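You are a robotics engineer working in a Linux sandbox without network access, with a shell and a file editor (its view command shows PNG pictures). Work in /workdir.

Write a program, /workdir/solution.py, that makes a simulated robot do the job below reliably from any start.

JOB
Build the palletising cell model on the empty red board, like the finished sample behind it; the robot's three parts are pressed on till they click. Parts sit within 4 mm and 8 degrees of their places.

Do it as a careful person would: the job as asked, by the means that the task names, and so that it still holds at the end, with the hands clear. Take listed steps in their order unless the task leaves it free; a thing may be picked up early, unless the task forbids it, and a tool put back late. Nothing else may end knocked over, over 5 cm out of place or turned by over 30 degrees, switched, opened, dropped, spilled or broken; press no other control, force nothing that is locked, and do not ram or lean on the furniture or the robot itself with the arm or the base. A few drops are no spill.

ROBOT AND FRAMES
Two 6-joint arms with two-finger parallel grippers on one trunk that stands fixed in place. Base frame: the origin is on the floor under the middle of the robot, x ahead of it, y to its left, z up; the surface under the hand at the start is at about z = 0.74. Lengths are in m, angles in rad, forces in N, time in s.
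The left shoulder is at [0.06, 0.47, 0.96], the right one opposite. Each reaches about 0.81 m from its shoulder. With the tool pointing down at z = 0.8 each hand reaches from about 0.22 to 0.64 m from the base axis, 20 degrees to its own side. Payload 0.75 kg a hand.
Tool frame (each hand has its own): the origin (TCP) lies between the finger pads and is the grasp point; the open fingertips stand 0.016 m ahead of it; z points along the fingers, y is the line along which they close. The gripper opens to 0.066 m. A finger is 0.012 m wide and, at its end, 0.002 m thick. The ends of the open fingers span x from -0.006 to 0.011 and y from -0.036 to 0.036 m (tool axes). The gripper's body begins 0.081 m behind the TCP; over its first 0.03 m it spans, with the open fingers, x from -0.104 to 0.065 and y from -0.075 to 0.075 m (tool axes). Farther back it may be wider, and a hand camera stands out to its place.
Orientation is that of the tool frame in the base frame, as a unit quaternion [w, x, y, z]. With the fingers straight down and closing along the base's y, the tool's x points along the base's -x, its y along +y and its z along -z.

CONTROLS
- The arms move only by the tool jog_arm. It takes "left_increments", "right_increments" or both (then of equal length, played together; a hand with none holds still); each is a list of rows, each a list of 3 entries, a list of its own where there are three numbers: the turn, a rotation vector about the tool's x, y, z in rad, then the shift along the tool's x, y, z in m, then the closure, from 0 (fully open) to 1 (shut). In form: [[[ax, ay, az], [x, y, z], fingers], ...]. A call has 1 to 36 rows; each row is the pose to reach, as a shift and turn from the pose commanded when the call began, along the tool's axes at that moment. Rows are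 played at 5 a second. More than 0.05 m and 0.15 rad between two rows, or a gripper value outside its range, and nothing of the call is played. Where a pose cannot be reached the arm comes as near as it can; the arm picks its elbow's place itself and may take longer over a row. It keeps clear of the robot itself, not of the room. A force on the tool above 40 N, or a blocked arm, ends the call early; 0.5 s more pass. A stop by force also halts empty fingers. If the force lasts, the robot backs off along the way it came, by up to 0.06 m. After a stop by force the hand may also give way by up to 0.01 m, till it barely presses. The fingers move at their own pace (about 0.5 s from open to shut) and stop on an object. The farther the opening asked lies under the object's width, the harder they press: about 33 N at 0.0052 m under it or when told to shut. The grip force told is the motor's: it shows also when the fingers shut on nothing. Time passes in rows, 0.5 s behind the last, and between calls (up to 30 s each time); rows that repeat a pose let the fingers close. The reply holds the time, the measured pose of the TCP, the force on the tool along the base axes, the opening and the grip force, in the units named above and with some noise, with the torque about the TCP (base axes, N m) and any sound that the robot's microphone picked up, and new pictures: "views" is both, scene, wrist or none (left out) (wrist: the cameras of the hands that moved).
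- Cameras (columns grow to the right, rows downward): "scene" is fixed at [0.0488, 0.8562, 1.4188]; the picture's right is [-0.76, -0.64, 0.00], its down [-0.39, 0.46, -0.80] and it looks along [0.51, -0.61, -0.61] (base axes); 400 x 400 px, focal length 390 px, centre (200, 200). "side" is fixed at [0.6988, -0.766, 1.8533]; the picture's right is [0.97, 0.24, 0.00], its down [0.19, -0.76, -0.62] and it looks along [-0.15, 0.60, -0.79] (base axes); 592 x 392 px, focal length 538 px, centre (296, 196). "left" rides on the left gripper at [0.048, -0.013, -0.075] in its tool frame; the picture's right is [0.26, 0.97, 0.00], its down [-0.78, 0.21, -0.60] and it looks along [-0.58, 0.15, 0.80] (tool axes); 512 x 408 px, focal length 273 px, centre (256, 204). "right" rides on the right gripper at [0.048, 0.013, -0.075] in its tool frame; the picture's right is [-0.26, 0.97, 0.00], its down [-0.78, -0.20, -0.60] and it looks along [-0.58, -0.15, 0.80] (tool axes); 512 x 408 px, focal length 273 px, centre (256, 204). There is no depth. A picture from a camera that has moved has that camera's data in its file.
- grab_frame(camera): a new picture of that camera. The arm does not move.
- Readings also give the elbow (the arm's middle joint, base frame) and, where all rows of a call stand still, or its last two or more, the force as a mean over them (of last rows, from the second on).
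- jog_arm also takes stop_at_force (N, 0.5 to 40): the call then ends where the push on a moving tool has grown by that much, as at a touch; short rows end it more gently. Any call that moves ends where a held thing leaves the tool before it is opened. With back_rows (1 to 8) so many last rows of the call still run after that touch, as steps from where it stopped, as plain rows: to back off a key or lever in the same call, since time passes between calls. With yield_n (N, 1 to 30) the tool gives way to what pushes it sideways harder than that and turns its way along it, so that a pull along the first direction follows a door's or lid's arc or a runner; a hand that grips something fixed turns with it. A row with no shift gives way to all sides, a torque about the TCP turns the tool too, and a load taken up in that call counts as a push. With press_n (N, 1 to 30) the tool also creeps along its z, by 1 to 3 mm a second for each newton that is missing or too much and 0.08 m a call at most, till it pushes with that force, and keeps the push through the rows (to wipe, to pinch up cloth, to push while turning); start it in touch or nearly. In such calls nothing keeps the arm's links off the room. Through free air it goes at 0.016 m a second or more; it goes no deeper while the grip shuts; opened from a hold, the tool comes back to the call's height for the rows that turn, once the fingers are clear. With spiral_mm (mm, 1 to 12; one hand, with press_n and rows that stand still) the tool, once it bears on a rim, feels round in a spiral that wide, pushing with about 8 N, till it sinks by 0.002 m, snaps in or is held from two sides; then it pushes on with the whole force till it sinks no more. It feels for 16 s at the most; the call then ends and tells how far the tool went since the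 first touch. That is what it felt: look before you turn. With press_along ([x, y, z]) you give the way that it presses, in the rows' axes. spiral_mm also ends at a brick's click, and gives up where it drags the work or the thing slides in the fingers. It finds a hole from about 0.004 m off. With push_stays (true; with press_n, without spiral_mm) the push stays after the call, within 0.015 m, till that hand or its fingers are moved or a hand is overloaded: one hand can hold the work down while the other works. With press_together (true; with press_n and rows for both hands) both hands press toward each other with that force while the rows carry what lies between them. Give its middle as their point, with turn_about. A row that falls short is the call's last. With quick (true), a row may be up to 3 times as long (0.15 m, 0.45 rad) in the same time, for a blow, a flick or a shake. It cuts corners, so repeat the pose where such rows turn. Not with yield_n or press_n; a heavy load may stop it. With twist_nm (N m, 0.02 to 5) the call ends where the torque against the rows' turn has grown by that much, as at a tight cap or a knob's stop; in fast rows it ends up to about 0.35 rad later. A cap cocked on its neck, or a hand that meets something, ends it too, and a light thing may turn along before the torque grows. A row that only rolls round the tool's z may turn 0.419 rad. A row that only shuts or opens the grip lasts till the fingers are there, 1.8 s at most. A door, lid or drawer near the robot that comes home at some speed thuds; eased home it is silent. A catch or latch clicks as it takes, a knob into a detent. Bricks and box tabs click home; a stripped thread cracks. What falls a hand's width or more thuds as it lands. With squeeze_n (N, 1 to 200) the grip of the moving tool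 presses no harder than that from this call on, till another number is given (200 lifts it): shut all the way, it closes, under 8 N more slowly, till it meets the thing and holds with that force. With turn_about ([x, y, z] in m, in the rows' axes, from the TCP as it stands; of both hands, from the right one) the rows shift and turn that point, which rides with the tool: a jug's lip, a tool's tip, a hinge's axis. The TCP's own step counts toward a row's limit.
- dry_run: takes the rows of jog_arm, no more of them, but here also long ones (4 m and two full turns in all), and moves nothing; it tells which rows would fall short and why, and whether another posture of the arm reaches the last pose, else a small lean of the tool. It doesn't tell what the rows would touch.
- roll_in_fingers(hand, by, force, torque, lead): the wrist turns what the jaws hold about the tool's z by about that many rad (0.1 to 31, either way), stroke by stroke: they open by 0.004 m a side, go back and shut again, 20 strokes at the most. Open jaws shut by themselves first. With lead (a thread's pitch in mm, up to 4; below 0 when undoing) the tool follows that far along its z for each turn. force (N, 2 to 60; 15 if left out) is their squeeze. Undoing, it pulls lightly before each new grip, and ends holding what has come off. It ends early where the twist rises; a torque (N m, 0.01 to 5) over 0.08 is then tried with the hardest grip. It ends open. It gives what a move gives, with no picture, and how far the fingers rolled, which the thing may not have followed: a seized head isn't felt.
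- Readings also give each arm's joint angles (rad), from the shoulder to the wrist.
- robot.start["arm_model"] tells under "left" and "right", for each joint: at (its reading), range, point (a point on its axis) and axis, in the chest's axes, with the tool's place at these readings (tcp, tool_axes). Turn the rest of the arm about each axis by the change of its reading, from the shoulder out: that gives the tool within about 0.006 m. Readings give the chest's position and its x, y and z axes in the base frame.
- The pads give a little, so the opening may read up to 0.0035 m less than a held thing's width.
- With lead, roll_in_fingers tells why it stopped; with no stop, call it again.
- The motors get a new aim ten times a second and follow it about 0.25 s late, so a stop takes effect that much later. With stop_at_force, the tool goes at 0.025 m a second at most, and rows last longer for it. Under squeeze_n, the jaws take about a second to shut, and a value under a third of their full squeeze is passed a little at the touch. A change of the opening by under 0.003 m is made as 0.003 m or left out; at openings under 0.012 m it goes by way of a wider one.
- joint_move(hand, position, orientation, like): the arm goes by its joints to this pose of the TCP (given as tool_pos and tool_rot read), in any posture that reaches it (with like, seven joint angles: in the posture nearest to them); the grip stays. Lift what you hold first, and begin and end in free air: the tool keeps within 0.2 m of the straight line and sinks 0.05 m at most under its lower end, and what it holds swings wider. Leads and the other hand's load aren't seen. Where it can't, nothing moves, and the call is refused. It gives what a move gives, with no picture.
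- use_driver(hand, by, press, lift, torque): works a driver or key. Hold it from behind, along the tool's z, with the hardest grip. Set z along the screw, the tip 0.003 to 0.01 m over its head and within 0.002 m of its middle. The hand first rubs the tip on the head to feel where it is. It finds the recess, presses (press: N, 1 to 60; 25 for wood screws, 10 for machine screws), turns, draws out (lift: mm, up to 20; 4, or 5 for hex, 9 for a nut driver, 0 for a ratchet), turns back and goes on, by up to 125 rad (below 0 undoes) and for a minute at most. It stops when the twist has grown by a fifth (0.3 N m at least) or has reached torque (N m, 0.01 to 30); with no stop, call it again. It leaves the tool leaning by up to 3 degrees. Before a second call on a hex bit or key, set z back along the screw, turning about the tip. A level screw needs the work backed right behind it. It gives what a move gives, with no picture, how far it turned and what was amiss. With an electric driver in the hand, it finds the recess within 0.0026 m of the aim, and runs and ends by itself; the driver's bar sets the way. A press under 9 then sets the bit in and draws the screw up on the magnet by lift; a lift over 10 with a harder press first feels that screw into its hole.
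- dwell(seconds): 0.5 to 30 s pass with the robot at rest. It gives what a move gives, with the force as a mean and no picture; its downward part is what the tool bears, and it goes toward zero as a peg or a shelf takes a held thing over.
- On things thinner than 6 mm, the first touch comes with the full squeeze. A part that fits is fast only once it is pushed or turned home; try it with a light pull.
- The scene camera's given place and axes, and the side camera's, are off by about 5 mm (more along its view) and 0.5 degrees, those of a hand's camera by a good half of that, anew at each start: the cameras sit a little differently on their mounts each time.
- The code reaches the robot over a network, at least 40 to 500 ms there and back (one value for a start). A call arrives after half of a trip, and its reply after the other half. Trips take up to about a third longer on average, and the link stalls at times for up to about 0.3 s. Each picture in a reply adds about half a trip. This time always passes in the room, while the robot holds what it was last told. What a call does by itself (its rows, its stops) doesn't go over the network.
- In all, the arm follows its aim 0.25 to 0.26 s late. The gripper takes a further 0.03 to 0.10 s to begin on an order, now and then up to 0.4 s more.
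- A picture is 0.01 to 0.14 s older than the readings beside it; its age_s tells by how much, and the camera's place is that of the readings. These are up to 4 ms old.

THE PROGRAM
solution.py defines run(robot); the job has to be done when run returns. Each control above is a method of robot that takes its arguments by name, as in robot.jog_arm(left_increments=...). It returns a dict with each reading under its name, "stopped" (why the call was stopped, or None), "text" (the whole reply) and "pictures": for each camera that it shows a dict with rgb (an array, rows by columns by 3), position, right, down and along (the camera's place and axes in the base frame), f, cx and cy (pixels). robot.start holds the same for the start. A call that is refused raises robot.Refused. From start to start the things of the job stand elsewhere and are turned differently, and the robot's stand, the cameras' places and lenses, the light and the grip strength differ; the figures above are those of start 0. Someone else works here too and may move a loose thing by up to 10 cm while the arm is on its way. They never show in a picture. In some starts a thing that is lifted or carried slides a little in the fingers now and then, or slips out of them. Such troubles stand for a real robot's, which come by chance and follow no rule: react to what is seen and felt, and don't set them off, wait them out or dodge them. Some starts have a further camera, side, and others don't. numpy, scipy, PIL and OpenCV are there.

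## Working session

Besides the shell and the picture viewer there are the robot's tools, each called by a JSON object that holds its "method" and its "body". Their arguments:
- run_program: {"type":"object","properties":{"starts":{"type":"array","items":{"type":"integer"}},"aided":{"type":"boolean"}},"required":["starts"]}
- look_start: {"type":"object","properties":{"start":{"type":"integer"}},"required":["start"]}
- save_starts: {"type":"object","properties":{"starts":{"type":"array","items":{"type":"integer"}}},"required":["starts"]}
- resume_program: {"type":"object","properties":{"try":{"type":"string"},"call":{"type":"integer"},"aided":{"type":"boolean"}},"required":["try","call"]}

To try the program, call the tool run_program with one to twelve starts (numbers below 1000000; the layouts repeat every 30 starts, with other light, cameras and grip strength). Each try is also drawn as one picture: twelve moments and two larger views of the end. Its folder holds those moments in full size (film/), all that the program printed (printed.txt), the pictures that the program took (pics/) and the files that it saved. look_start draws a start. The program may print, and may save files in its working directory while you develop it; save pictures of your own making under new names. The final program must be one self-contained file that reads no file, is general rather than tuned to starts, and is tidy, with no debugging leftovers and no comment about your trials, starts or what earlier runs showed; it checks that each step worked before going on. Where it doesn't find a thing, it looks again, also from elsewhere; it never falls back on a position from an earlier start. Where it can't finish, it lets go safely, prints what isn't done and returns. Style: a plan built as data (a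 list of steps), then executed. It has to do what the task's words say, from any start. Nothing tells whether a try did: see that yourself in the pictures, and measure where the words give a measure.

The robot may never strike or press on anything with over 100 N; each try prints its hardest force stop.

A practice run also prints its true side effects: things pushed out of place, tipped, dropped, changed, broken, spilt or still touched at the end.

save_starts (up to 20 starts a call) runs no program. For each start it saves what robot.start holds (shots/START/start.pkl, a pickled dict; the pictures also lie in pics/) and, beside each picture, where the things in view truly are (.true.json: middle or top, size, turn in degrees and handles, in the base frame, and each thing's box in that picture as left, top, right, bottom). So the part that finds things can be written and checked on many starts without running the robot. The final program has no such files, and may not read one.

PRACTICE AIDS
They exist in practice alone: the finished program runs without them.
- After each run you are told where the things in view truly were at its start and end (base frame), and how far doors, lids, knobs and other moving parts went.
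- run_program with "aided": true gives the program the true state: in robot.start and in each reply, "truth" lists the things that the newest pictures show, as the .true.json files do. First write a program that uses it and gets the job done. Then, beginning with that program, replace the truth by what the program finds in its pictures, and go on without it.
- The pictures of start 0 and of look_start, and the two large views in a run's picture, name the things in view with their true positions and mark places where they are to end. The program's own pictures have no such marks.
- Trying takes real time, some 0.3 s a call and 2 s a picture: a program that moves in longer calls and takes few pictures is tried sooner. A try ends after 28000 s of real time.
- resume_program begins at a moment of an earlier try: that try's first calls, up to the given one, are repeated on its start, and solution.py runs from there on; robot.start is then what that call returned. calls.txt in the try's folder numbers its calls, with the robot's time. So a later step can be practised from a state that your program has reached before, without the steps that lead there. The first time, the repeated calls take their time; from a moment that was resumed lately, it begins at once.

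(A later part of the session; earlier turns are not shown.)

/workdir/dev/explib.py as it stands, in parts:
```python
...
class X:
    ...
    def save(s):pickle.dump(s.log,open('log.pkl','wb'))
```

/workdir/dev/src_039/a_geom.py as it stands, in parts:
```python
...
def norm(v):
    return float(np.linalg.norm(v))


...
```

```bash
cd /workdir; mkdir -p dev/ends && cat > dev/ends/039.txt <<'EOF'
222 board .438 -.015 .755 -85|post .373 .071 .806 0|fence .527 .033 .797 95|post .411 .098 .806 0|fence .535 -.065 .797 95|post .369 .118 .806 0|fence .473 -.167 .797 5|beacon .54 -.145 .806 0|pallet .412 -.116 .764 95|cabinet .499 .119 .799 -85|wheel .388 -.118 .784 0|wheel .436 -.113 .784 0|wheel .385 .095 .83 0|wheel .383 .095 .782 0|wheel .384 .097 .806 0|base .403 -.006 .78 -85
223 board .448 -.036 .755 -178|post .585 .027 .806 0|fence .294 -.062 .797 92|post .538 .025 .806 0|fence .393 -.129 .797 2|post .562 -.015 .806 0|fence .49 -.126 .797 2|beacon .312 -.13 .806 0|pallet .349 -.003 .764 2|cabinet .578 -.104 .799 -178|wheel .562 .013 .806 0|wheel .562 .014 .83 0|wheel .562 .013 .782 0|wheel .349 .02 .784 0|wheel .35 -.028 .784 0|base .459 0 .78 -178
224 board .573 .085 .755 -91|post .517 .224 .806 0|fence .665 .123 .797 -91|post .516 .177 .806 0|fence .664 .026 .797 89|post .557 .2 .806 0|fence .593 -.07 .797 -1|beacon .661 -.054 .806 0|pallet .537 -.013 .764 -91|cabinet .647 .212 .799 -91|wheel .53 .2 .83 0|wheel .512 -.013 .784 0|wheel .529 .201 .806 0|wheel .56 -.014 .784 0|wheel .529 .2 .782 0|base .538 .097 .78 -91
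225 board .456 .029 .755 -90|post .397 .168 .806 0|fence .548 .069 .797 90|post .438 .144 .806 0|fence .547 -.029 .797 90|post .397 .121 .806 0|fence .477 -.125 .797 0|beacon .545 -.109 .806 0|pallet .42 -.069 .764 90|cabinet .528 .157 .799 -90|wheel .41 .143 .806 0|wheel .395 -.069 .784 0|wheel .411 .144 .782 0|wheel .412 .144 .83 0|wheel .443 -.069 .784 0|base .421 .041 .78 -90
226 board .476 .072 .755 -168|post .599 .157 .806 0|fence .329 .019 .797 102|post .553 .148 .806 0|fence .533 -.01 .797 12|post .585 .113 .806 0|fence .437 -.03 .797 12|beacon .359 -.044 .806 0|pallet .372 .086 .764 12|cabinet .615 .027 .799 -168|wheel .579 .139 .806 0|wheel .578 .139 .782 0|wheel .368 .11 .784 0|wheel .377 .063 .784 0|wheel .578 .139 .83 0|base .48 .109 .78 -168
227 board .453 .04 .755 -90|post .395 .178 .806 0|fence .545 .08 .797 90|post .435 .155 .806 0|fence .545 -.018 .797 90|post .394 .132 .806 0|fence .474 -.114 .797 0|beacon .543 -.098 .806 0|pallet .418 -.058 .764 90|cabinet .525 .168 .799 -90|wheel .394 -.058 .784 0|wheel .409 .155 .83 0|wheel .408 .155 .806 0|wheel .442 -.058 .784 0|wheel .408 .155 .782 0|base .418 .052 .78 -90
228 board .523 .185 .755 -86|post .457 .272 .806 0|fence .612 .231 .797 94|post .496 .298 .806 0|fence .619 .134 .797 94|post .454 .318 .806 0|fence .556 .033 .797 4|beacon .623 .054 .806 0|pallet .495 .084 .764 -86|cabinet .585 .318 .799 -86|wheel .519 .087 .784 0|wheel .468 .295 .83 0|wheel .469 .297 .782 0|wheel .469 .296 .806 0|wheel .471 .083 .784 0|base .487 .194 .78 -86
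229 board .493 .093 .755 -89|post .473 .208 .806 0|fence .584 .135 .797 91|post .432 .231 .806 0|fence .586 .037 .797 91|post .432 .184 .806 0|fence .517 -.06 .797 1|beacon .585 -.043 .806 0|pallet .459 -.005 .764 -89|cabinet .562 .222 .799 -89|wheel .485 -.005 .784 0|wheel .446 .208 .806 0|wheel .445 .207 .782 0|wheel .435 -.005 .784 0|wheel .445 .208 .83 0|base .457 .105 .78 -89
230 board .464 -.058 .755 79|post .504 -.159 .806 0|fence .472 .097 .797 169|post .495 -.205 .806 0|fence .385 .016 .797 79|post .46 -.174 .806 0|fence .366 -.079 .797 79|beacon .403 .095 .806 0|pallet .517 .031 .764 79|cabinet .369 -.17 .799 79|wheel .486 -.18 .782 0|wheel .486 -.18 .83 0|wheel .541 .027 .784 0|wheel .493 .036 .784 0|wheel .486 -.18 .806 0|base .496 -.077 .78 79
231 board .458 .063 .755 -92|post .402 .157 .806 0|fence .551 .1 .797 88|post .444 .179 .806 0|fence .548 .003 .797 88|post .404 .204 .806 0|fence .476 -.091 .797 -2|beacon .544 -.077 .806 0|pallet .42 -.034 .764 88|cabinet .534 .19 .799 -92|wheel .417 .18 .806 0|wheel .416 .18 .782 0|wheel .397 -.033 .784 0|wheel .445 -.035 .784 0|wheel .417 .181 .83 0|base .423 .077 .78 -92
EOF
cat > dev/ends.py <<'EOF'
import sys, numpy as np
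mag=np.array([-115,-45.])
SEATS={'base':[(-12,-35,780)],'pallet':[(98,-35,764)],'cabinet':[(-128,72,799)],'beacon':[(138,90,806)],
'fence':[(-40,92,797),(58,92,797),(154,22,797)],'wheel':[(-115,-45,782),(-115,-45,806),(-115,-45,830),(98,-11,784),(98,-59,784)]}
for line in open(sys.argv[1]):
    n,rest=line.split(' ',1); items=[s.split() for s in rest.strip().split('|')]
    b=np.array(items[0][1:],float); a=np.radians(b[3]); R=np.array([[np.cos(a),np.sin(a)],[-np.sin(a),np.cos(a)]])
    worst={}; 
    for it in items[1:]:
        v=np.array(it[1:],float); p=R@(v[:2]-b[:2])*1000; z=v[2]*1000; k=it[0]
        if k=='post': e=abs(np.linalg.norm(p-mag)-27.2); dz=z-806
        else:
            s=min(SEATS[k],key=lambda s:np.linalg.norm(np.r_[p,z]-s)); e=np.linalg.norm(p-s[:2]); dz=z-s[2]
        yaw=0
        if k in('cabinet','base'): yaw=(v[3]-b[3]+180)%360-180
        if k=='pallet': yaw=(v[3]-b[3]+90)%180-90
        if k=='fence': yaw=(v[3]-b[3]-(90 if s[0]==154 else 0)+90)%180-90
        w=worst.get(k,(0,0,0)); worst[k]=(max(w[0],e),max(w[1],abs(dz)),max(w[2],abs(yaw)))
    print(n,' '.join(f"{k} {w[0]:.1f}/{w[1]:.0f}/{w[2]:.0f}" for k,w in worst.items()))
EOF
python dev/ends.py dev/ends/039.txt; ls runs/039_start222 runs/039_start222/film
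```

```text
222 post 0.8/0/0 fence 0.8/0/0 beacon 0.5/0/0 pallet 0.5/0/0 cabinet 0.5/0/0 wheel 2.0/0/0 base 0.9/0/0
223 post 0.9/0/0 fence 1.6/0/0 beacon 1.4/0/0 pallet 1.5/0/0 cabinet 0.7/0/0 wheel 1.2/0/0 base 0.6/0/0
224 post 0.6/0/0 fence 0.9/0/0 beacon 0.7/0/0 pallet 0.9/0/0 cabinet 0.4/0/0 wheel 1.3/0/0 base 0.6/0/0
225 post 0.6/0/0 fence 1.0/0/0 beacon 1.0/0/0 pallet 1.0/0/0 cabinet 0.0/0/0 wheel 2.0/0/0 base 0.0/0/0
226 post 1.0/0/0 fence 1.4/0/0 beacon 1.0/0/0 pallet 0.9/0/0 cabinet 1.7/0/0 wheel 1.5/0/0 base 0.5/0/0
227 post 0.8/0/0 fence 1.0/0/0 beacon 0.0/0/0 pallet 0.0/0/0 cabinet 0.0/0/0 wheel 1.0/0/0 base 0.0/0/0
228 post 1.2/0/0 fence 0.5/0/0 beacon 0.7/0/0 pallet 0.8/0/0 cabinet 0.9/0/0 wheel 2.6/0/0 base 0.6/0/0
229 post 0.4/0/0 fence 0.9/0/0 beacon 0.6/0/0 pallet 0.9/0/0 cabinet 0.8/0/0 wheel 1.3/0/0 base 1.0/0/0
230 post 0.4/0/0 fence 0.7/0/0 beacon 1.1/0/0 pallet 0.5/0/0 cabinet 0.1/0/0 wheel 0.6/0/0 base 0.5/0/0
231 post 0.6/0/0 fence 1.5/0/0 beacon 1.4/0/0 pallet 0.5/0/0 cabinet 1.6/0/0 wheel 1.5/0/0 base 0.9/0/0
runs/039_start222:
calls.txt
film
film.png
pics
printed.txt
solution.py

runs/039_start222/film:
00_0s.png
01_56s.png
02_125s.png
03_205s.png
04_322s.png
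05_450s.png
06_700s.png
07_915s.png
08_1132s.png
09_1396s.png
10_1632s.png
11_1916s.png
```

View /workdir/runs/039_start221/film.png

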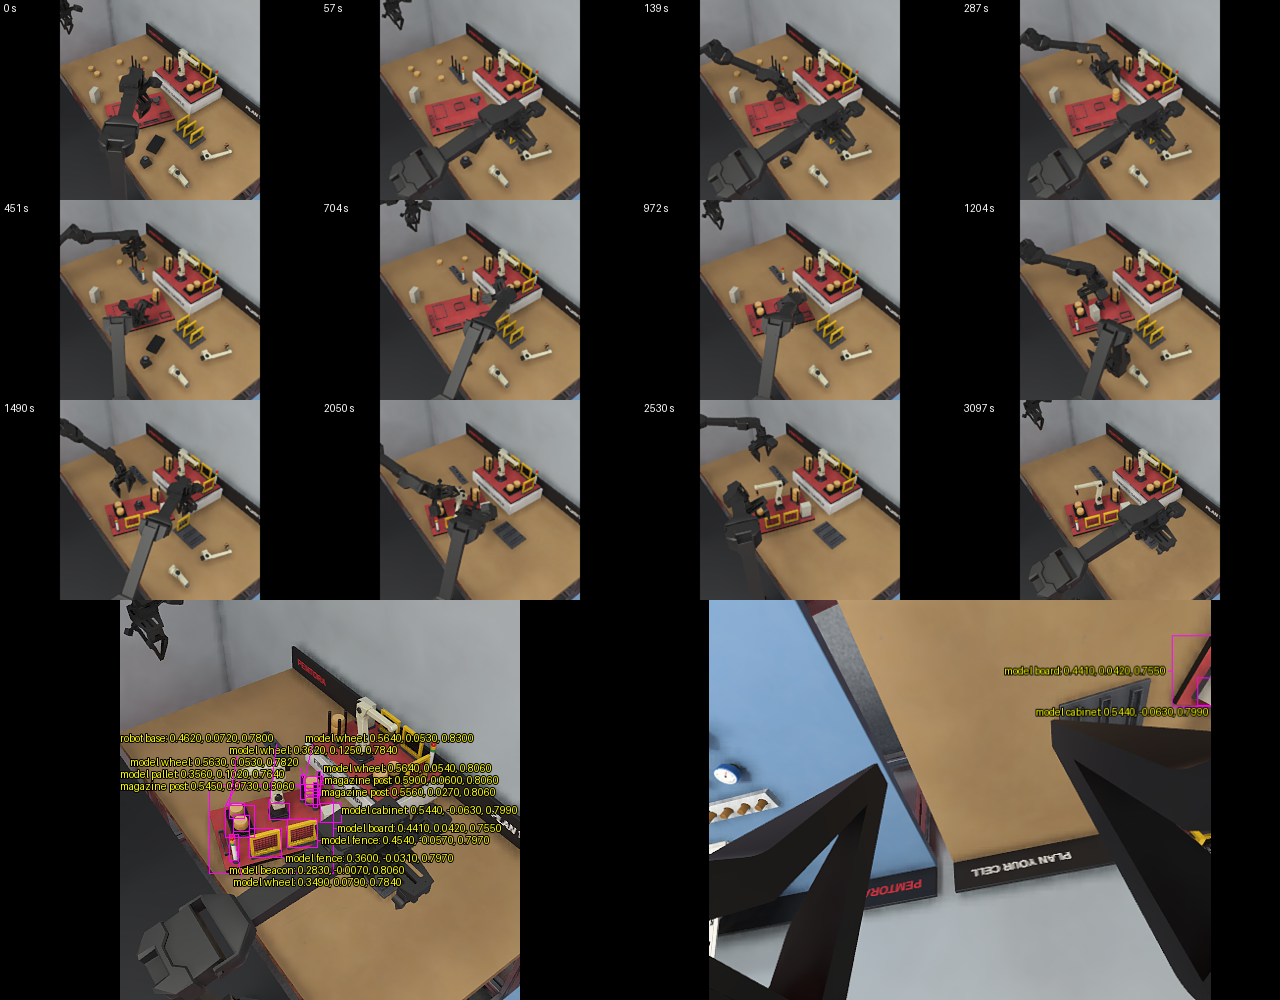

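```bash
cd /workdir && python - <<'EOF'
from PIL import Image
import glob
ims=[]
for s in range(222,232):
    f=sorted(glob.glob(f'runs/039_start{s}/film/*.png'))[-1]
    im=Image.open(f).convert('RGB'); print(s,im.size); ims.append(im)
W=520
m=Image.new('RGB',(W*4,W*3))
for i,im in enumerate(ims):
    w,h=im.size
    m.paste(im.resize((W,int(W*h/w)),Image.LANCZOS),((i%4)*W,(i//4)*W))
m.save('/tmp/ends039.png')
EOF
grep -c . runs/039_start221/calls.txt; for s in 222 223 224 225 226 227 228 229 230 231; do echo $s $(grep -c -i -E "snap|click" runs/039_start$s/calls.txt); done; head -5 runs/039_start221/calls.txt
```

```text
222 (640, 400)
223 (640, 400)
224 (640, 400)
225 (640, 400)
226 (640, 400)
227 (640, 400)
228 (640, 400)
229 (640, 400)
230 (640, 400)
231 (640, 400)
1129
222 0
223 0
224 0
225 0
226 0
227 0
228 0
229 0
230 0
231 0
1 1.3 s jog_arm
2 5.5 s jog_arm
3 6.9 s jog_arm
4 11.9 s jog_arm
5 12.4 s grab_frame
```

View /tmp/ends039.png

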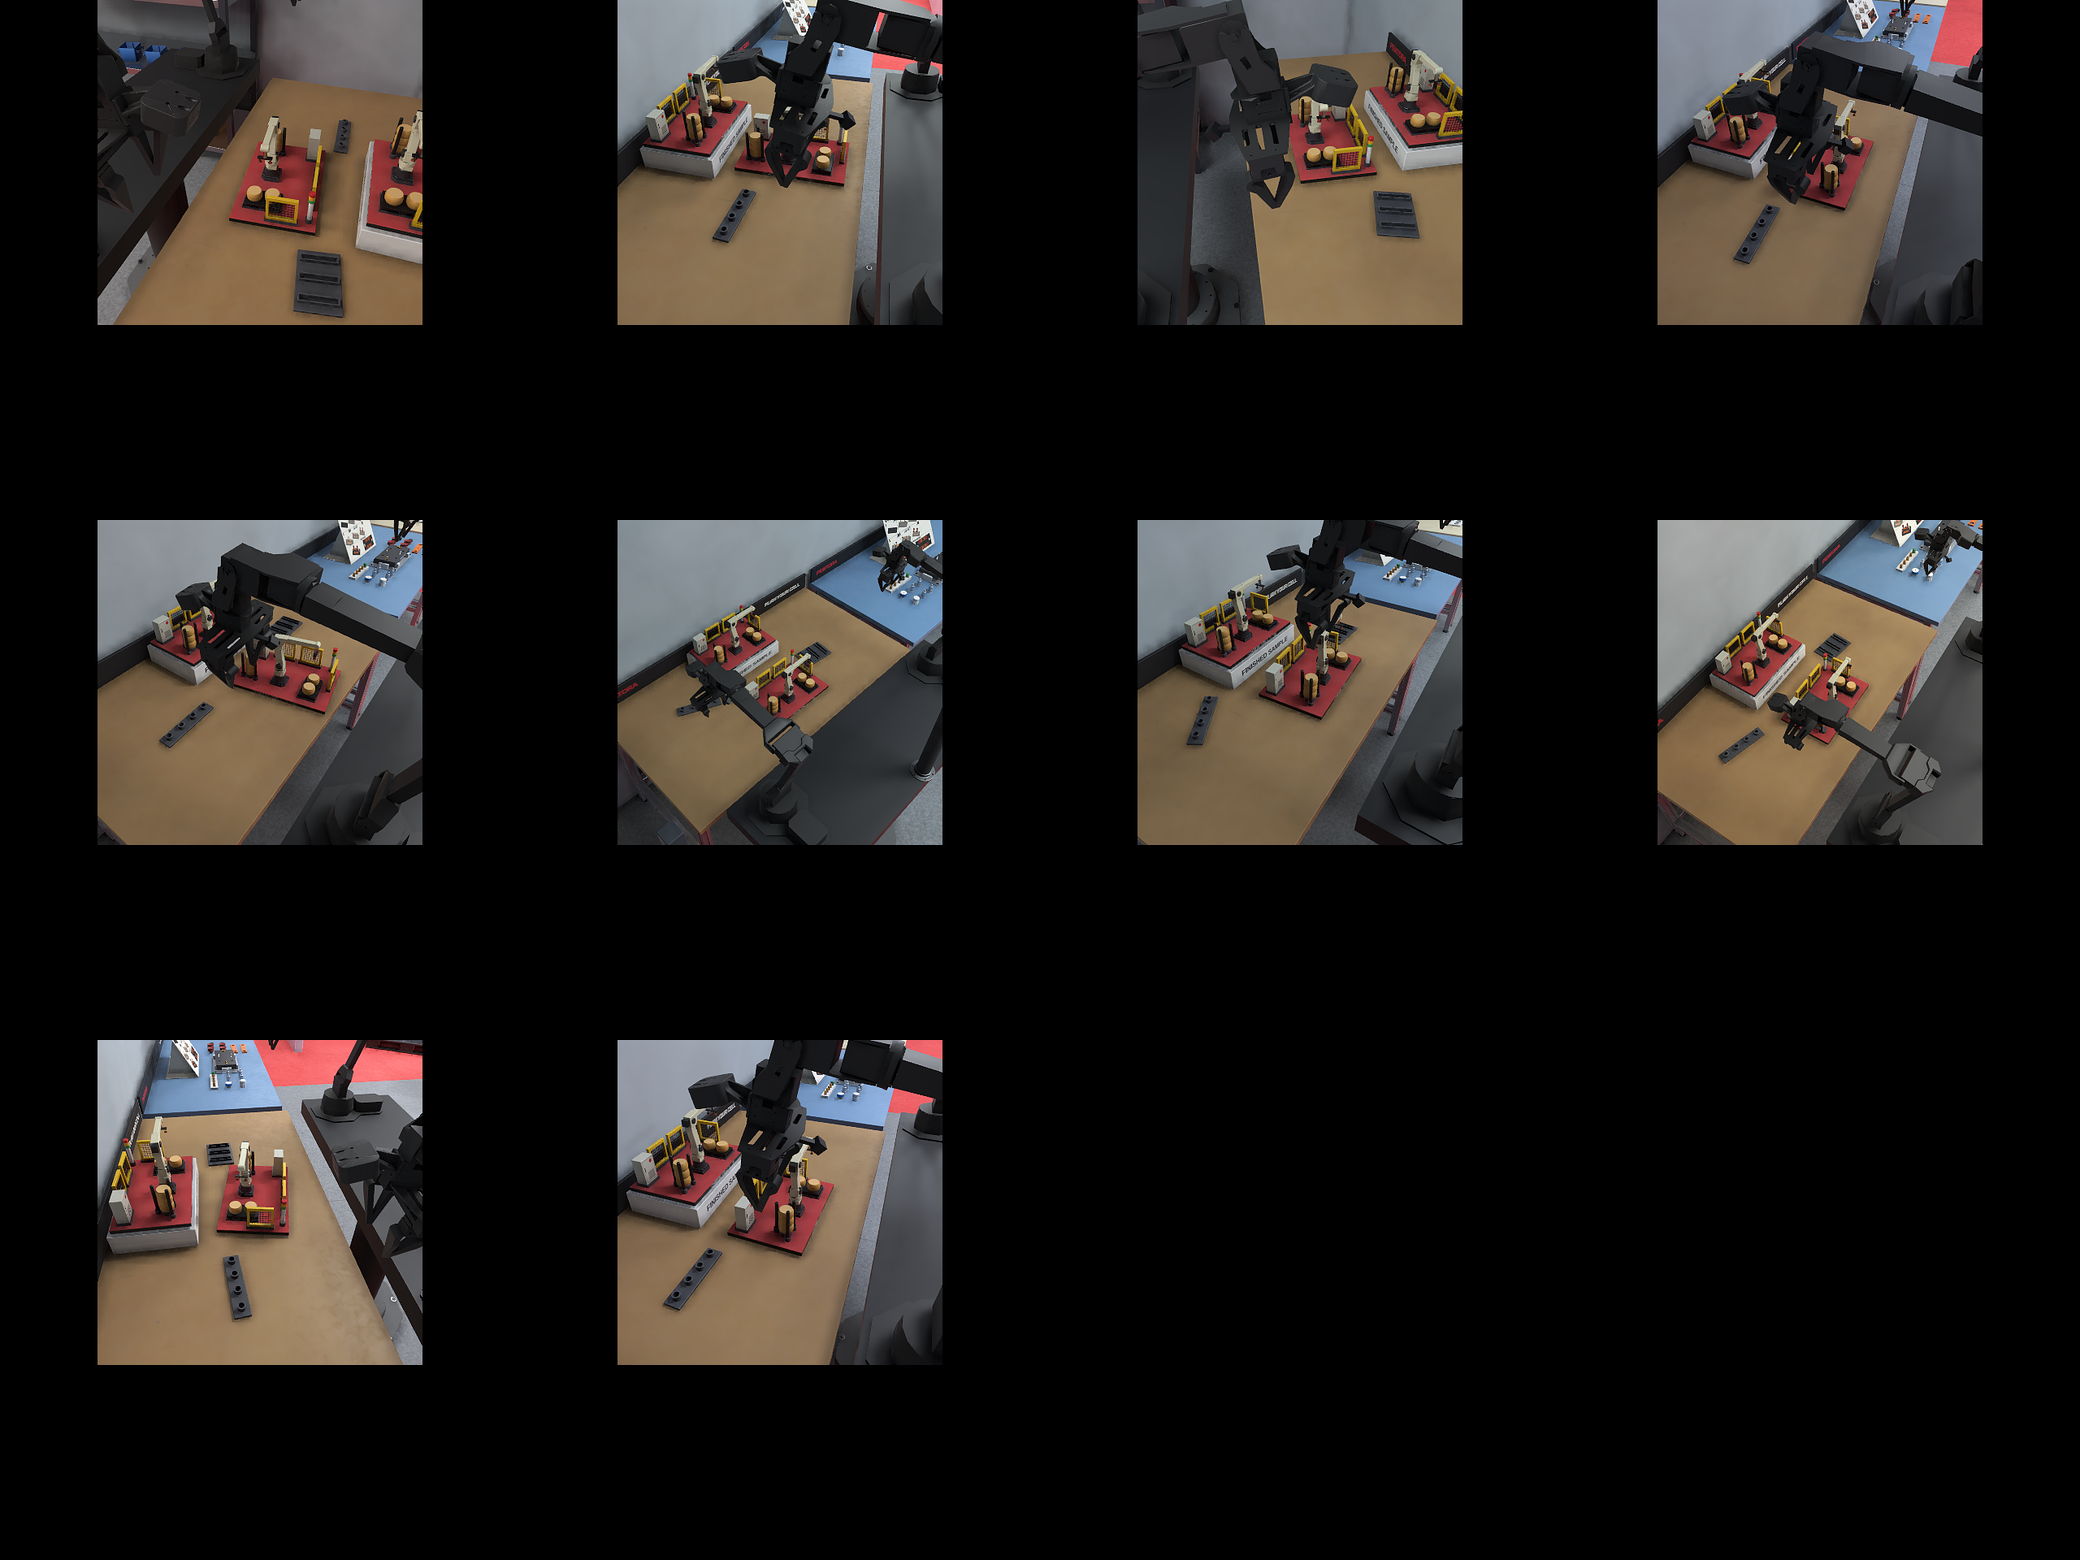

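```bash
cd /workdir && ls runs/039_start222/pics | tail -8; python - <<'EOF'
from PIL import Image, ImageDraw
import glob
for name,rng in (('a',range(222,227)),('b',range(227,232))):
    m=Image.new('RGB',(400*5,319*5))
    for r,s in enumerate(rng):
        fs=sorted([f for f in glob.glob(f'runs/039_start{s}/pics/*') if f.endswith(('png','jpg'))],key=lambda f:int(f.split('/')[-1].split('_')[0]))
        for c,f in enumerate(fs[-5:]):
            im=Image.open(f).convert('RGB').resize((400,319),Image.LANCZOS); ImageDraw.Draw(im).text((4,4),f'{s} {f.split("/")[-1]}',fill='yellow'); m.paste(im,(c*400,r*319))
    m.save(f'/tmp/last039{name}.png')
EOF
```

```text
867_right.json
867_right.png
871_right.json
871_right.png
875_right.json
875_right.png
880_right.json
880_right.png
```

View /tmp/last039a.png

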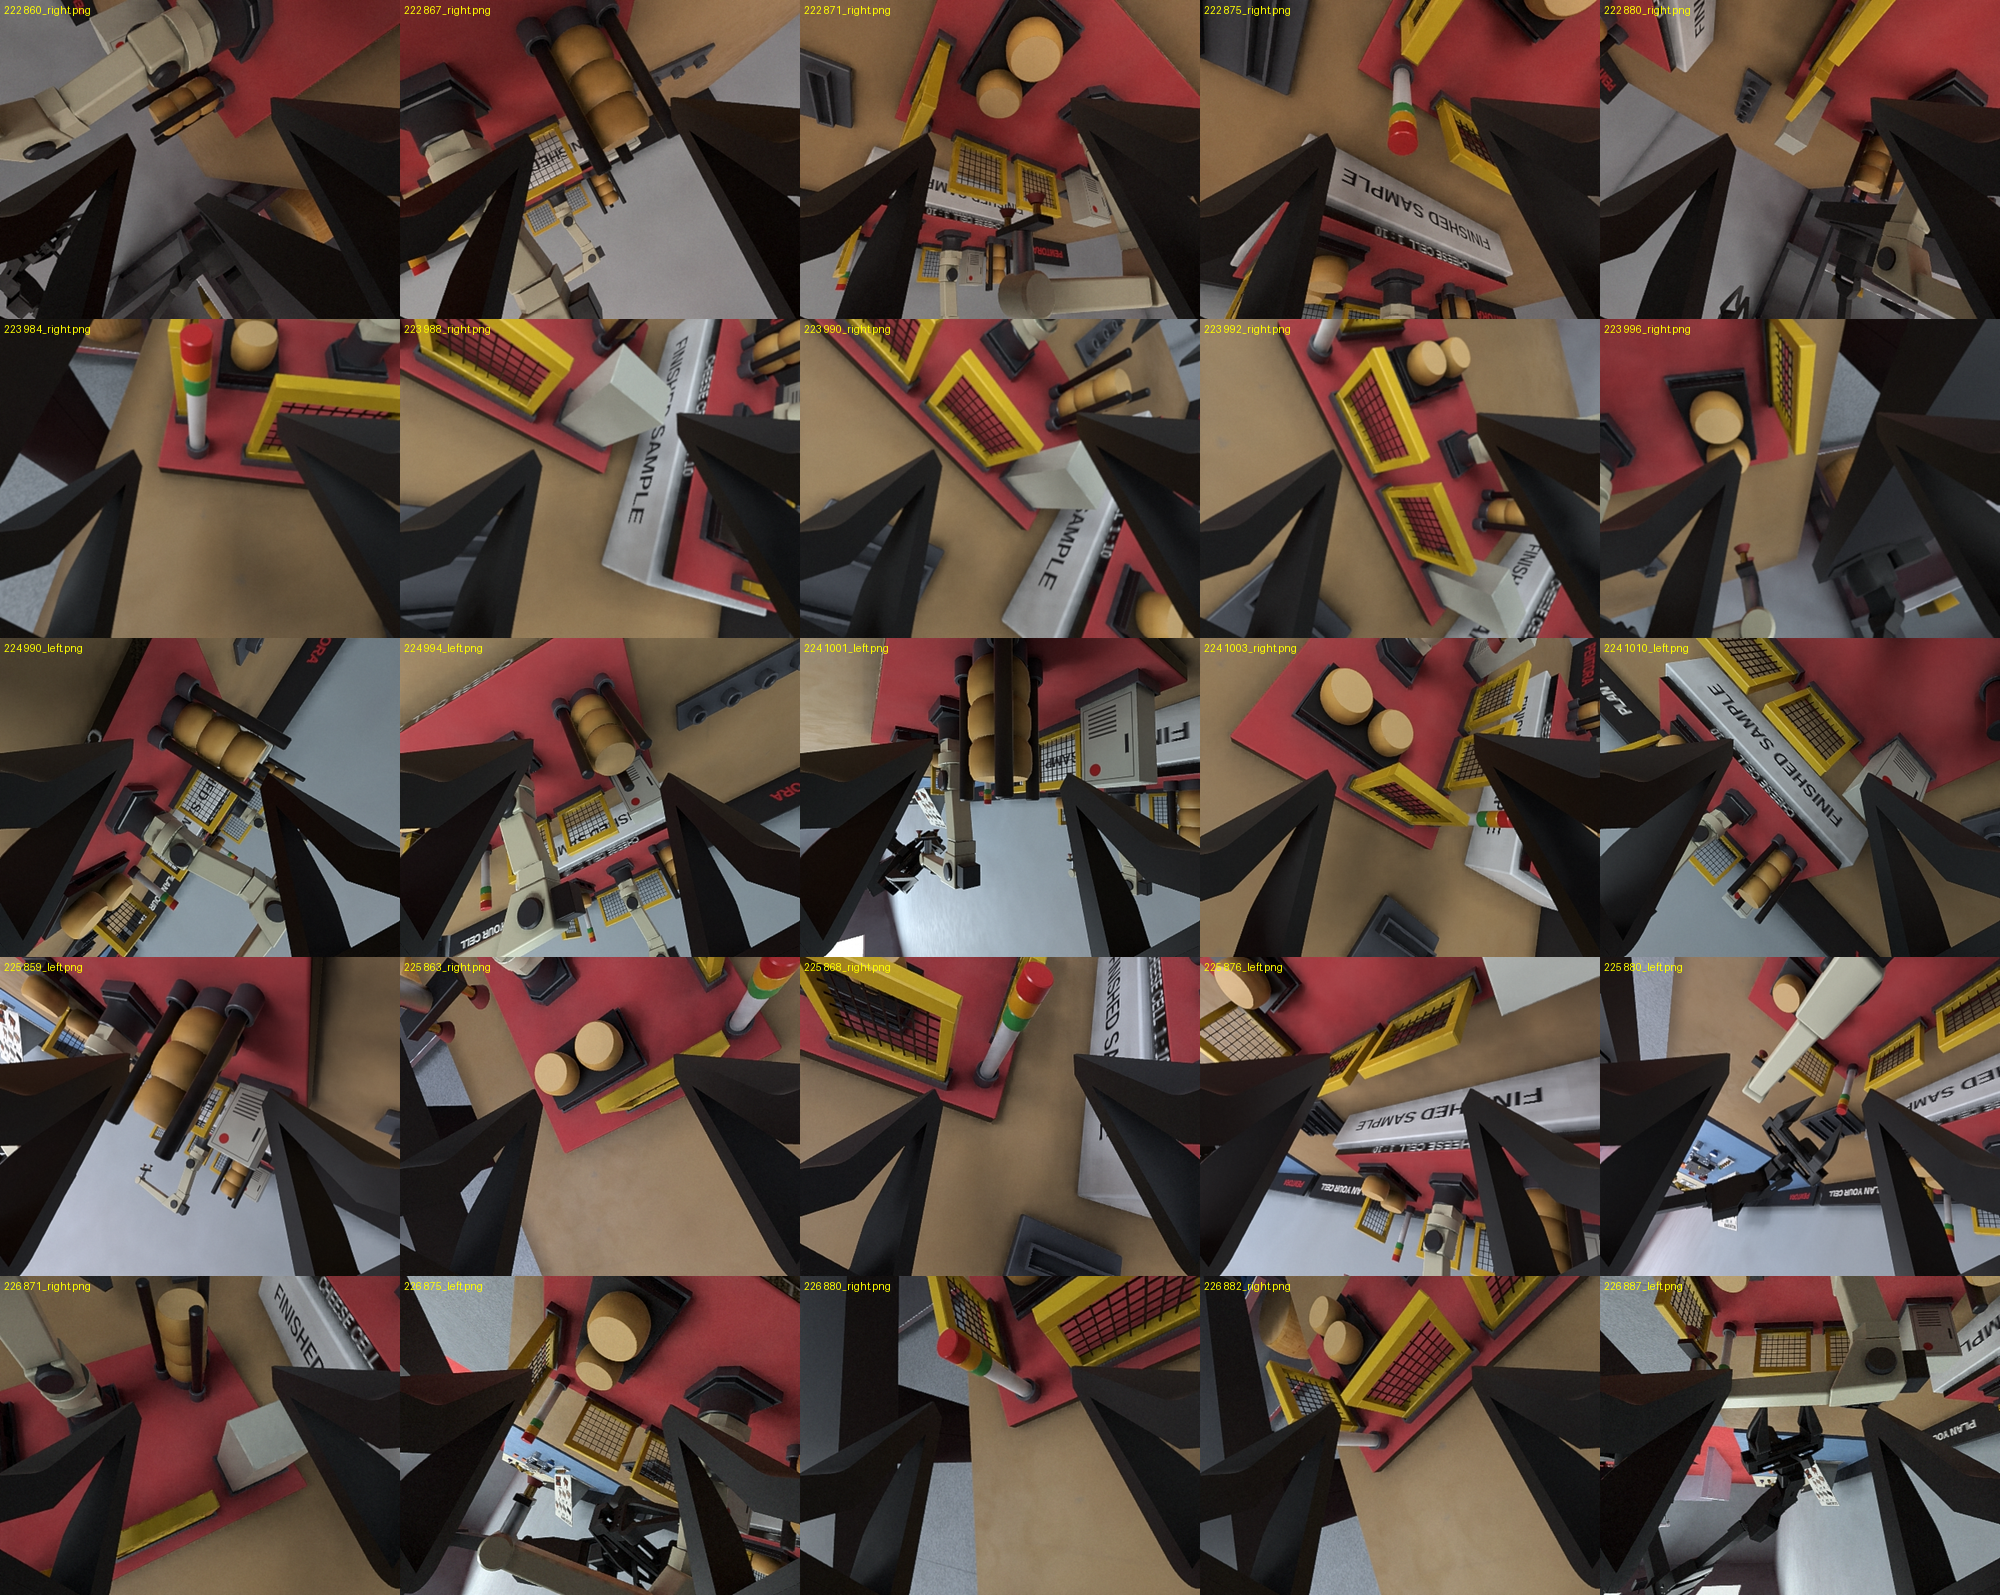

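View /tmp/last039b.png

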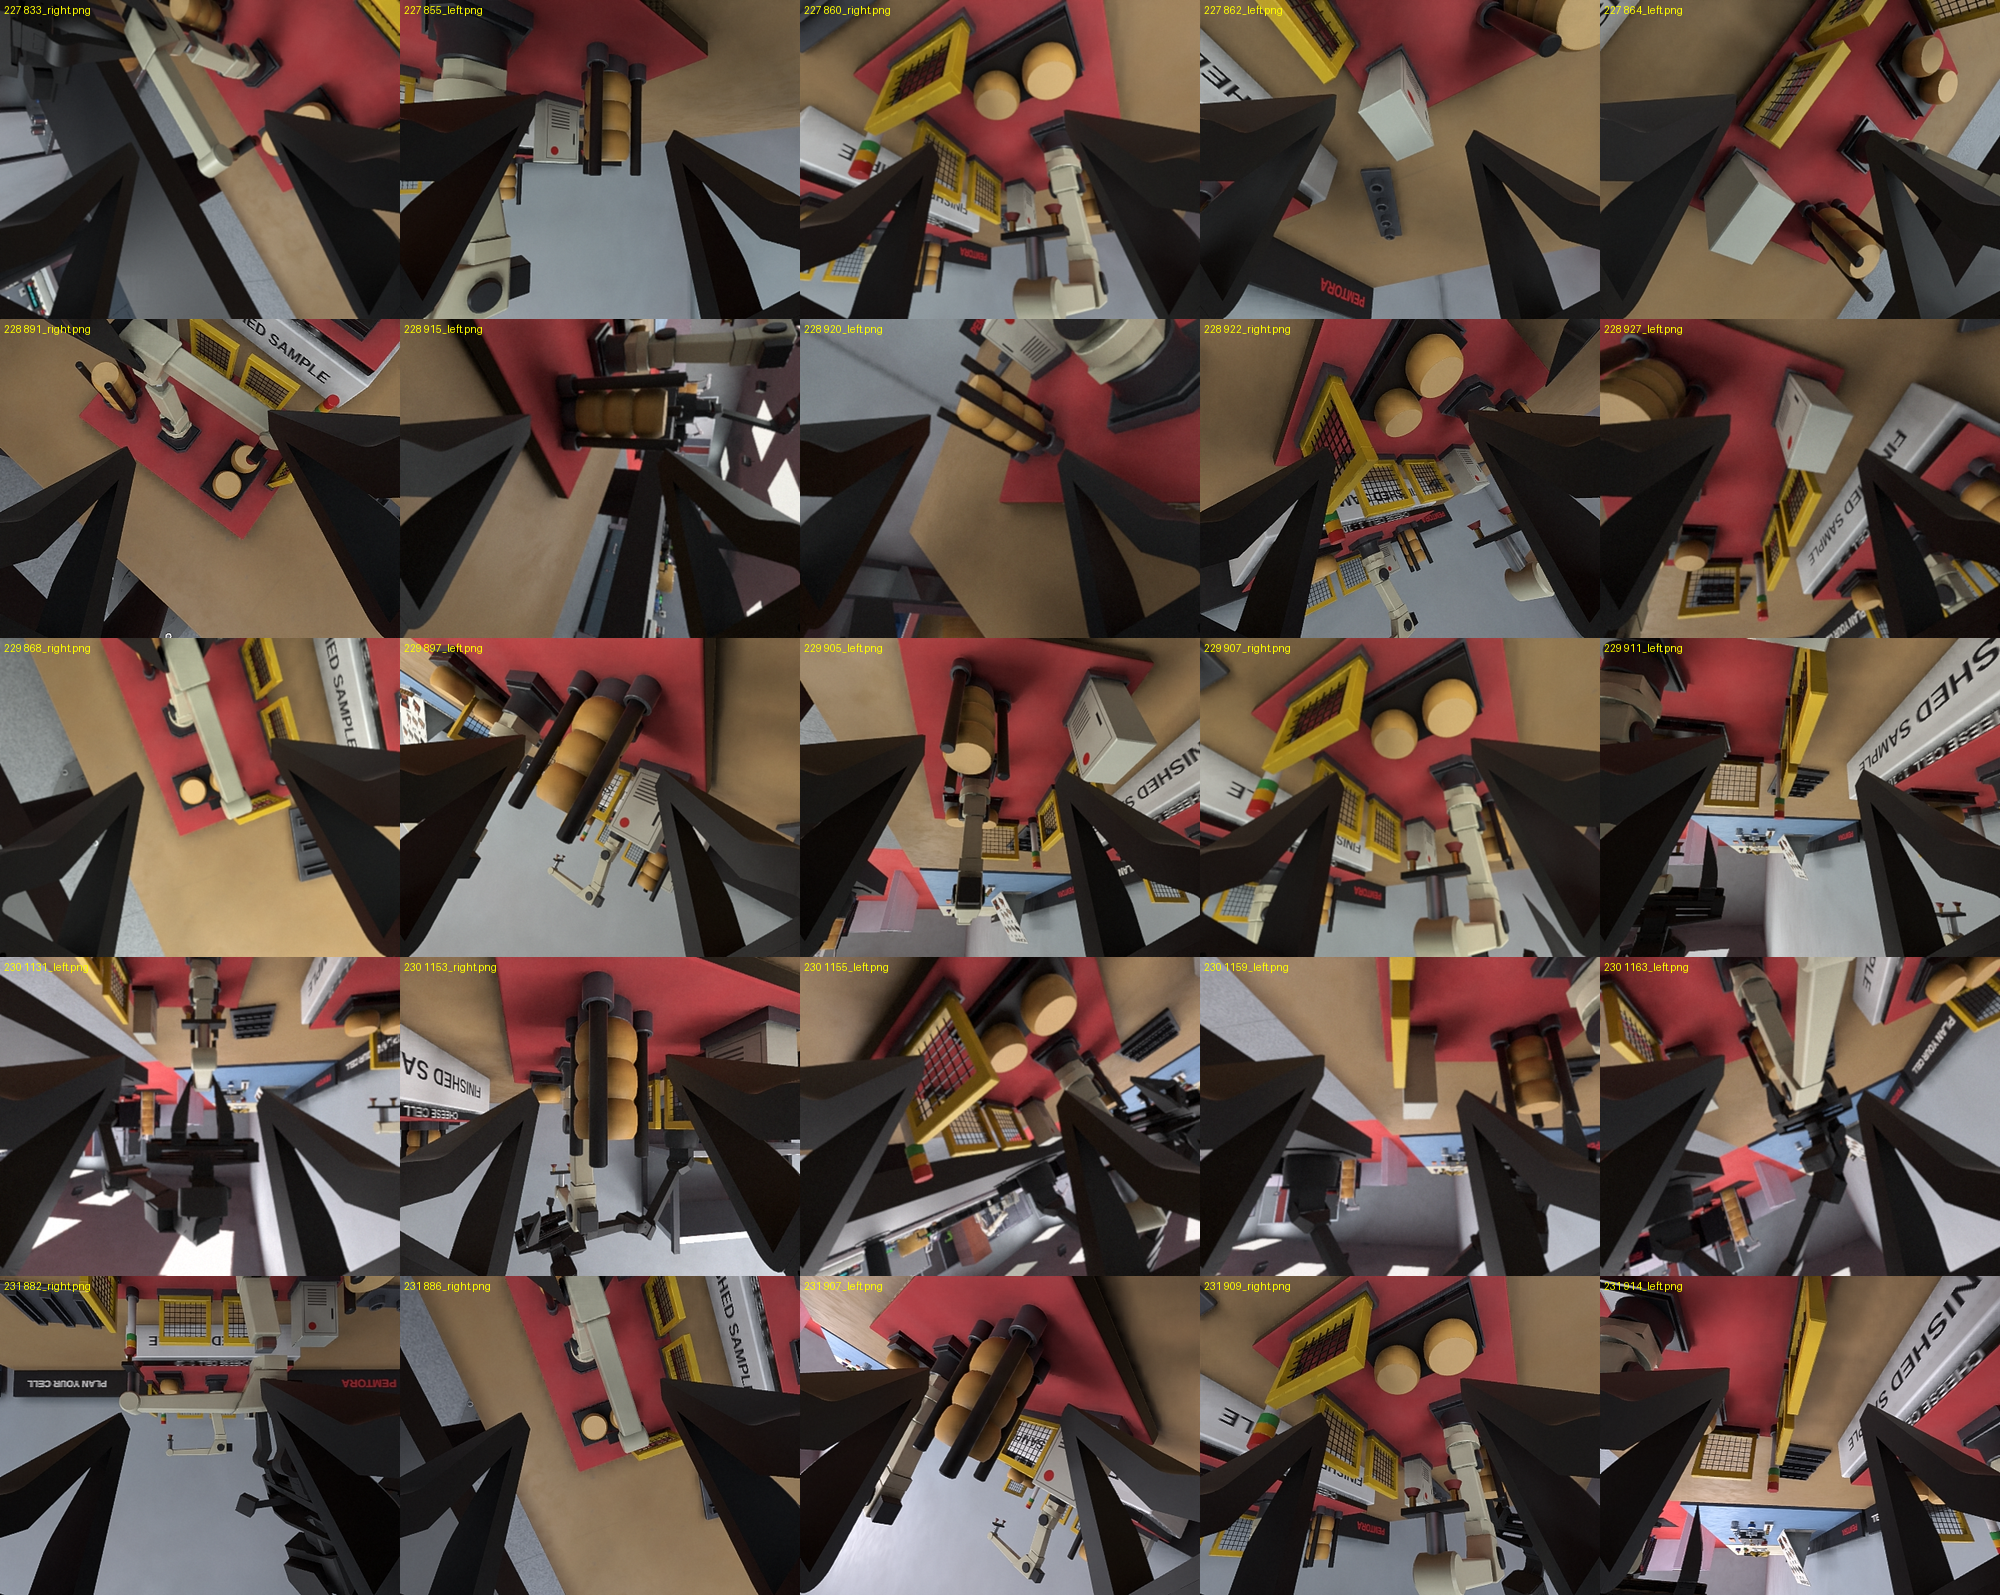

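```bash
cd /workdir && cat runs/039_start221/printed.txt; cat src/o_builder.py
```

```text
fence 3: the fence does not lie in the fingers as it seemed to
fence 3: there is nothing between the fingers
Not done: fence 3


# ---------------------------------------------------------------- working through the plan

MOST_MOVES = 18
IN_SOCKET = spread(0.6 * DEG, 0.35 * MM)


class Builder:
    """Carries out the steps of a plan, one checked move at a time."""

    def __init__(self, robot):
        self.world = World(robot)
        self.scout = Scout(self.world)
        self.hands = Hands(self.world, self.scout)
        self.placed, self.flaws, self.moves = {}, set(), Counter()

    def seat(self, step):
        return self.world.board.pose @ step.seat

    def loose(self):
        """The parts that are not in place yet, as far as it is known where they are."""
        return [thing for thing in self.world.things
                if thing.known and thing.kind.pinches and thing not in self.placed.values()]

    def relief(self, but, beside):
        return self.world.relief(but, [(KINDS[step.kind].shape, self.seat(step)) for step in beside])

    def router(self, step, but=(), beside=()):
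        return Router(self.world.arms, KINDS[step.kind], self.relief(but, beside), self.seat(step), step.clicks)

    def access(self, step, beside=()):
        """How awkward it is to put this step's part in place, were those of the other steps there already."""
        router = self.router(step, beside=beside)
        return min([route.cost for route in router.finishes(router.all_holds)[:1]] + [20])

    def ordered(self, plan):
        """The steps in an order in which each leaves room for the later ones, found from the last to the first."""
        alone, left, order = {step.name: self.access(step) for step in plan}, list(plan), []
        while left:
            harms = []
            for step in reversed(left):
                if not any(step.name in other.after for other in left):
                    beside = [other for other in left if other is not step]
                    harms.append((self.access(step, beside) - alone[step.name], step))
                    if harms[-1][0] < 0.5:
                        break
            last = min(harms, key=lambda harm: harm[0])[1]
            left, order = [step for step in left if step is not last], [last] + order
        return order

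    def hindrance(self, things, steps):
        """How much more awkward it would be to pick each of these things up, were those steps done before."""
        reliefs = [self.relief(self.loose(), beside) for beside in ((), steps)]
        costs = [[min([hold.cost for hold in Router(self.world.arms, thing.kind, relief).picks(thing.pose)[:1]] + [20])
                  for thing in things] for relief in reliefs]
        return np.subtract(costs[1], costs[0])

    def stock(self, step):
        """The parts that will do for the step. One that lies in its place has to be taken away first."""
        room = apply(self.seat(step), KINDS[step.kind].skin)
        there = [thing for thing in self.loose()
                 if thing.kind.shape.distance(apply(inv(thing.pose), room), 0.01).min() < 0.002]
        return [thing for thing in there or self.loose() if thing.kind.name == step.kind]

    def best_pick(self, step, plan, lenient):
        """The part that is best taken for the step, and its route; one that may be shut in later is preferred."""
        options, stock = [(np.inf, None, NO_ROUTE)], self.stock(step)
        to_do = [other for other in plan if other.name not in self.placed]
        for thing, urgency in zip(stock, self.hindrance(stock, to_do) if len(stock) > 1 else [0]):
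            route = self.router(step, [thing]).fetch(thing.pose, lenient)
            options.append((route.cost - urgency, thing, route))
        return min(options, key=lambda option: option[0])[1:]

    def shuts_out(self, step, thing, earlier):
        """Whether doing the step with this part would hinder one of the earlier steps, or picking up another part."""
        near = [other for other in self.loose()
                if other is not thing and norm(other.middle - self.seat(step)[:3, 3]) < 0.3]
        return ((self.hindrance(near, [step]) > 3).any()
                or any(self.access(other, [step]) > self.access(other) + 3 for other in earlier))

    def next_pick(self, plan):
        """The step to go on with, its part and route: one that is begun, else the first that shuts nothing out."""
        ready = [step for step in plan if step.name not in self.placed and self.moves[step.name] < MOST_MOVES
                 and all(name in self.placed for name in step.after)]
        begun = [step for step in ready if any(thing.fallen for thing in self.stock(step))]
        for steps, lenient, careful in ((begun, False, False), (begun, True, False), (ready, False, True),
                                        (ready, True, True), (ready, True, False)):
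            for i, step in enumerate(steps):
                thing, route = self.best_pick(step, plan, lenient)
                if route.hold and not (careful and self.shuts_out(step, thing, ready[:i])):
                    return step, thing, route
        return None

    def place_for(self, step, plan, T):
        """The place that the pose T stands for; a part that clicks onto another is measured against that one."""
        below = next((other for other in plan if step.clicks and other.clicks and other.name in step.after), None)
        support = self.placed[below.name] if below else self.world.board
        origin = self.seat(below) if below else support.pose
        return Place(support, inv(origin) @ T, step.depth, step.clicks, np.array(step.aside, float))

    @contextlib.contextmanager
    def trying(self, arm, tool):
        """If this goes wrong, that pose of the hand is less liked from then on."""
        try:
            yield
        except Trouble:
            arm.mishaps.append(tool)
            raise

    def carry_on(self, step, thing, plan):
        """Takes the held part one move nearer to its place; where there is no way, it is set down."""
        hold, router = hold_on(thing), self.router(step)
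        then = self.moves[step.name] <= MOST_MOVES and router.route([hold], True).then or router.anywhere(hold)
        if not then or self.moves[step.name] > MOST_MOVES + 3:
            raise Stuck(f"the {step.name} cannot be set down")
        if isinstance(then, Pass):
            with self.trying(hold.arm, then.giver_pose):
                self.hands.hand_over(thing, then)
            return
        place = self.place_for(step, plan, then.pose) if then.final else Place(None, then.pose)
        with self.trying(hold.arm, then.pose @ hold.tool):
            self.hands.put(thing, place)
            if not then.final:
                return
            if place.depth:
                thing.put(place.goal(), IN_SOCKET, self.world.board)
                thing.disturbed, thing.or_else = False, []
            else:
                thing.disturb(1 * DEG, 0.7 * MM)
                if self.hands.watch([hold.arm], thing, place) and not place.holds(thing, 0.003, 4 * DEG):
                    raise Trouble("it has shifted as the fingers left it")
                thing.attach(self.world.board)
        self.placed[step.name] = thing

    def recover(self):
        """After trouble: notes what has been dropped, and looks for what is lost."""
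        world = self.world
        for arm in world.arms:
            if arm.closure == 1 and (arm.width < EMPTY or not world.riders(arm)):
                for thing in world.riders(arm):
                    world.lose(thing)
                arm.grip(opening_for(arm.span))
            Mover(world, arm).rise()
        for thing in world.things:
            if thing.lost and not thing.hunted:
                thing.hunted = True
                self.scout.hunt([thing], thing.middle * [1, 1, 0] + TABLE_Z * Z)
                thing.hunted = thing.lost

    def audit(self, steps, plan):
        """Looks again at the parts of these steps; tells whether they sit right. If not, they are to be done again."""
        world, right = self.world, True
        things = [self.placed[step.name] for step in steps]
        for thing in things:
            thing.disturb(0.5 * DEG, 0.5 * MM)
        for step, thing in zip(steps, things):
            missed = 0
            for view in self.scout.views_of(thing, world.arms, 3 * thing.disturbed):
                if world.sight(world.board, view, True) is False:
                    self.scout.relocate(world.board, view)
                missed += world.sight(thing, view, True) is False
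                for other in things:
                    if other.disturbed and view.shows(other, 0.9) and norm(other.middle - view.pose[:3, 3]) < 0.28:
                        world.sight(other, view)
                if not thing.disturbed:
                    break
            thing.turn_right_way()
            gone = thing.disturbed and missed > 1
            self.flaws.discard(step.name)
            if gone or not (step.clicks or Place(world.board, step.seat).holds(thing, 0.0035, 7 * DEG)):
                print(f"{step.name}: it does not sit right any more")
                if self.covered(step, plan):
                    self.flaws.add(step.name)
                    continue
                right = False
                del self.placed[step.name]
                thing.attach(None)
                if gone:
                    world.lose(thing)
        return right

    def covered(self, step, plan):
        """Whether a part is in place that lies on this step's part or hangs over it."""
        return any(step.name in other.after and other.name in self.placed and other.seat[2, 3] > step.seat[2, 3]
                   for other in plan)

    def has_landed_in_place(self, step, thing):
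        """Whether the part has been seen sitting right, as when it has dropped into its socket."""
        return not (step.clicks or thing.disturbed) and Place(self.world.board, step.seat).holds(thing, 0.0025, 4 * DEG)

    def work(self, plan):
        """Makes one move after another, till no step of the plan can be taken further."""
        while True:
            held = next((thing for thing in self.world.things if thing.held), None)
            if not held:
                choice = self.next_pick(plan)
                if not choice:
                    return
                step, thing, route = choice
            self.moves[step.name] += 1
            try:
                if held:
                    self.carry_on(step, held, plan)
                elif not (thing.way_known or thing.inspected):
                    self.scout.inspect(thing)
                elif self.has_landed_in_place(step, thing):
                    thing.attach(self.world.board)
                    self.placed[step.name] = thing
                elif self.audit([other for other in plan if other.name in step.after and not other.depth
                                 and other.kind != step.kind], plan):
                    with self.trying(route.hold.arm, thing.pose @ route.hold.tool):
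                        self.hands.pick(thing, route.hold)
            except Trouble as trouble:
                print(f"{step.name}: {trouble}")
                with contextlib.suppress(Trouble):
                    self.recover()

    def build(self, plan):
        self.scout.survey()
        if self.world.board.lost:
            raise Stuck("the board is not to be found")
        plan = self.ordered(plan)
        for _ in range(3):
            self.work(plan)
            with contextlib.suppress(Trouble):
                self.audit([step for step in plan if step.name in self.placed
                            and not (step.depth and self.covered(step, plan))], plan)
            if len(self.placed) == len(plan):
                return
            for thing in self.world.things:
                if (thing.lost or thing.fallen) and thing not in self.placed.values():
                    self.world.lose(thing)
                    thing.hunted = False
                    with contextlib.suppress(Trouble):
                        self.recover()

    def clear_hands(self):
        """Leaves what is still held as low as it can be brought, and takes both hands home."""
        for arm in self.world.arms * 3:
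            with contextlib.suppress(Trouble):
                for thing in self.world.riders(arm):
                    fall = self.world.relief().gap(apply(arm.pose, self.world.carried(arm)), 0.0).min()
                    arm.glide(shifted(arm.pose, min(0.002 - fall, 0) * Z), 0.005, False)
                    thing.attach(None)
                    self.hands.let_go(arm)
                if np.abs(arm.q - PARK).max() > 0.1:
                    Mover(self.world, arm).travel(PARK)
```

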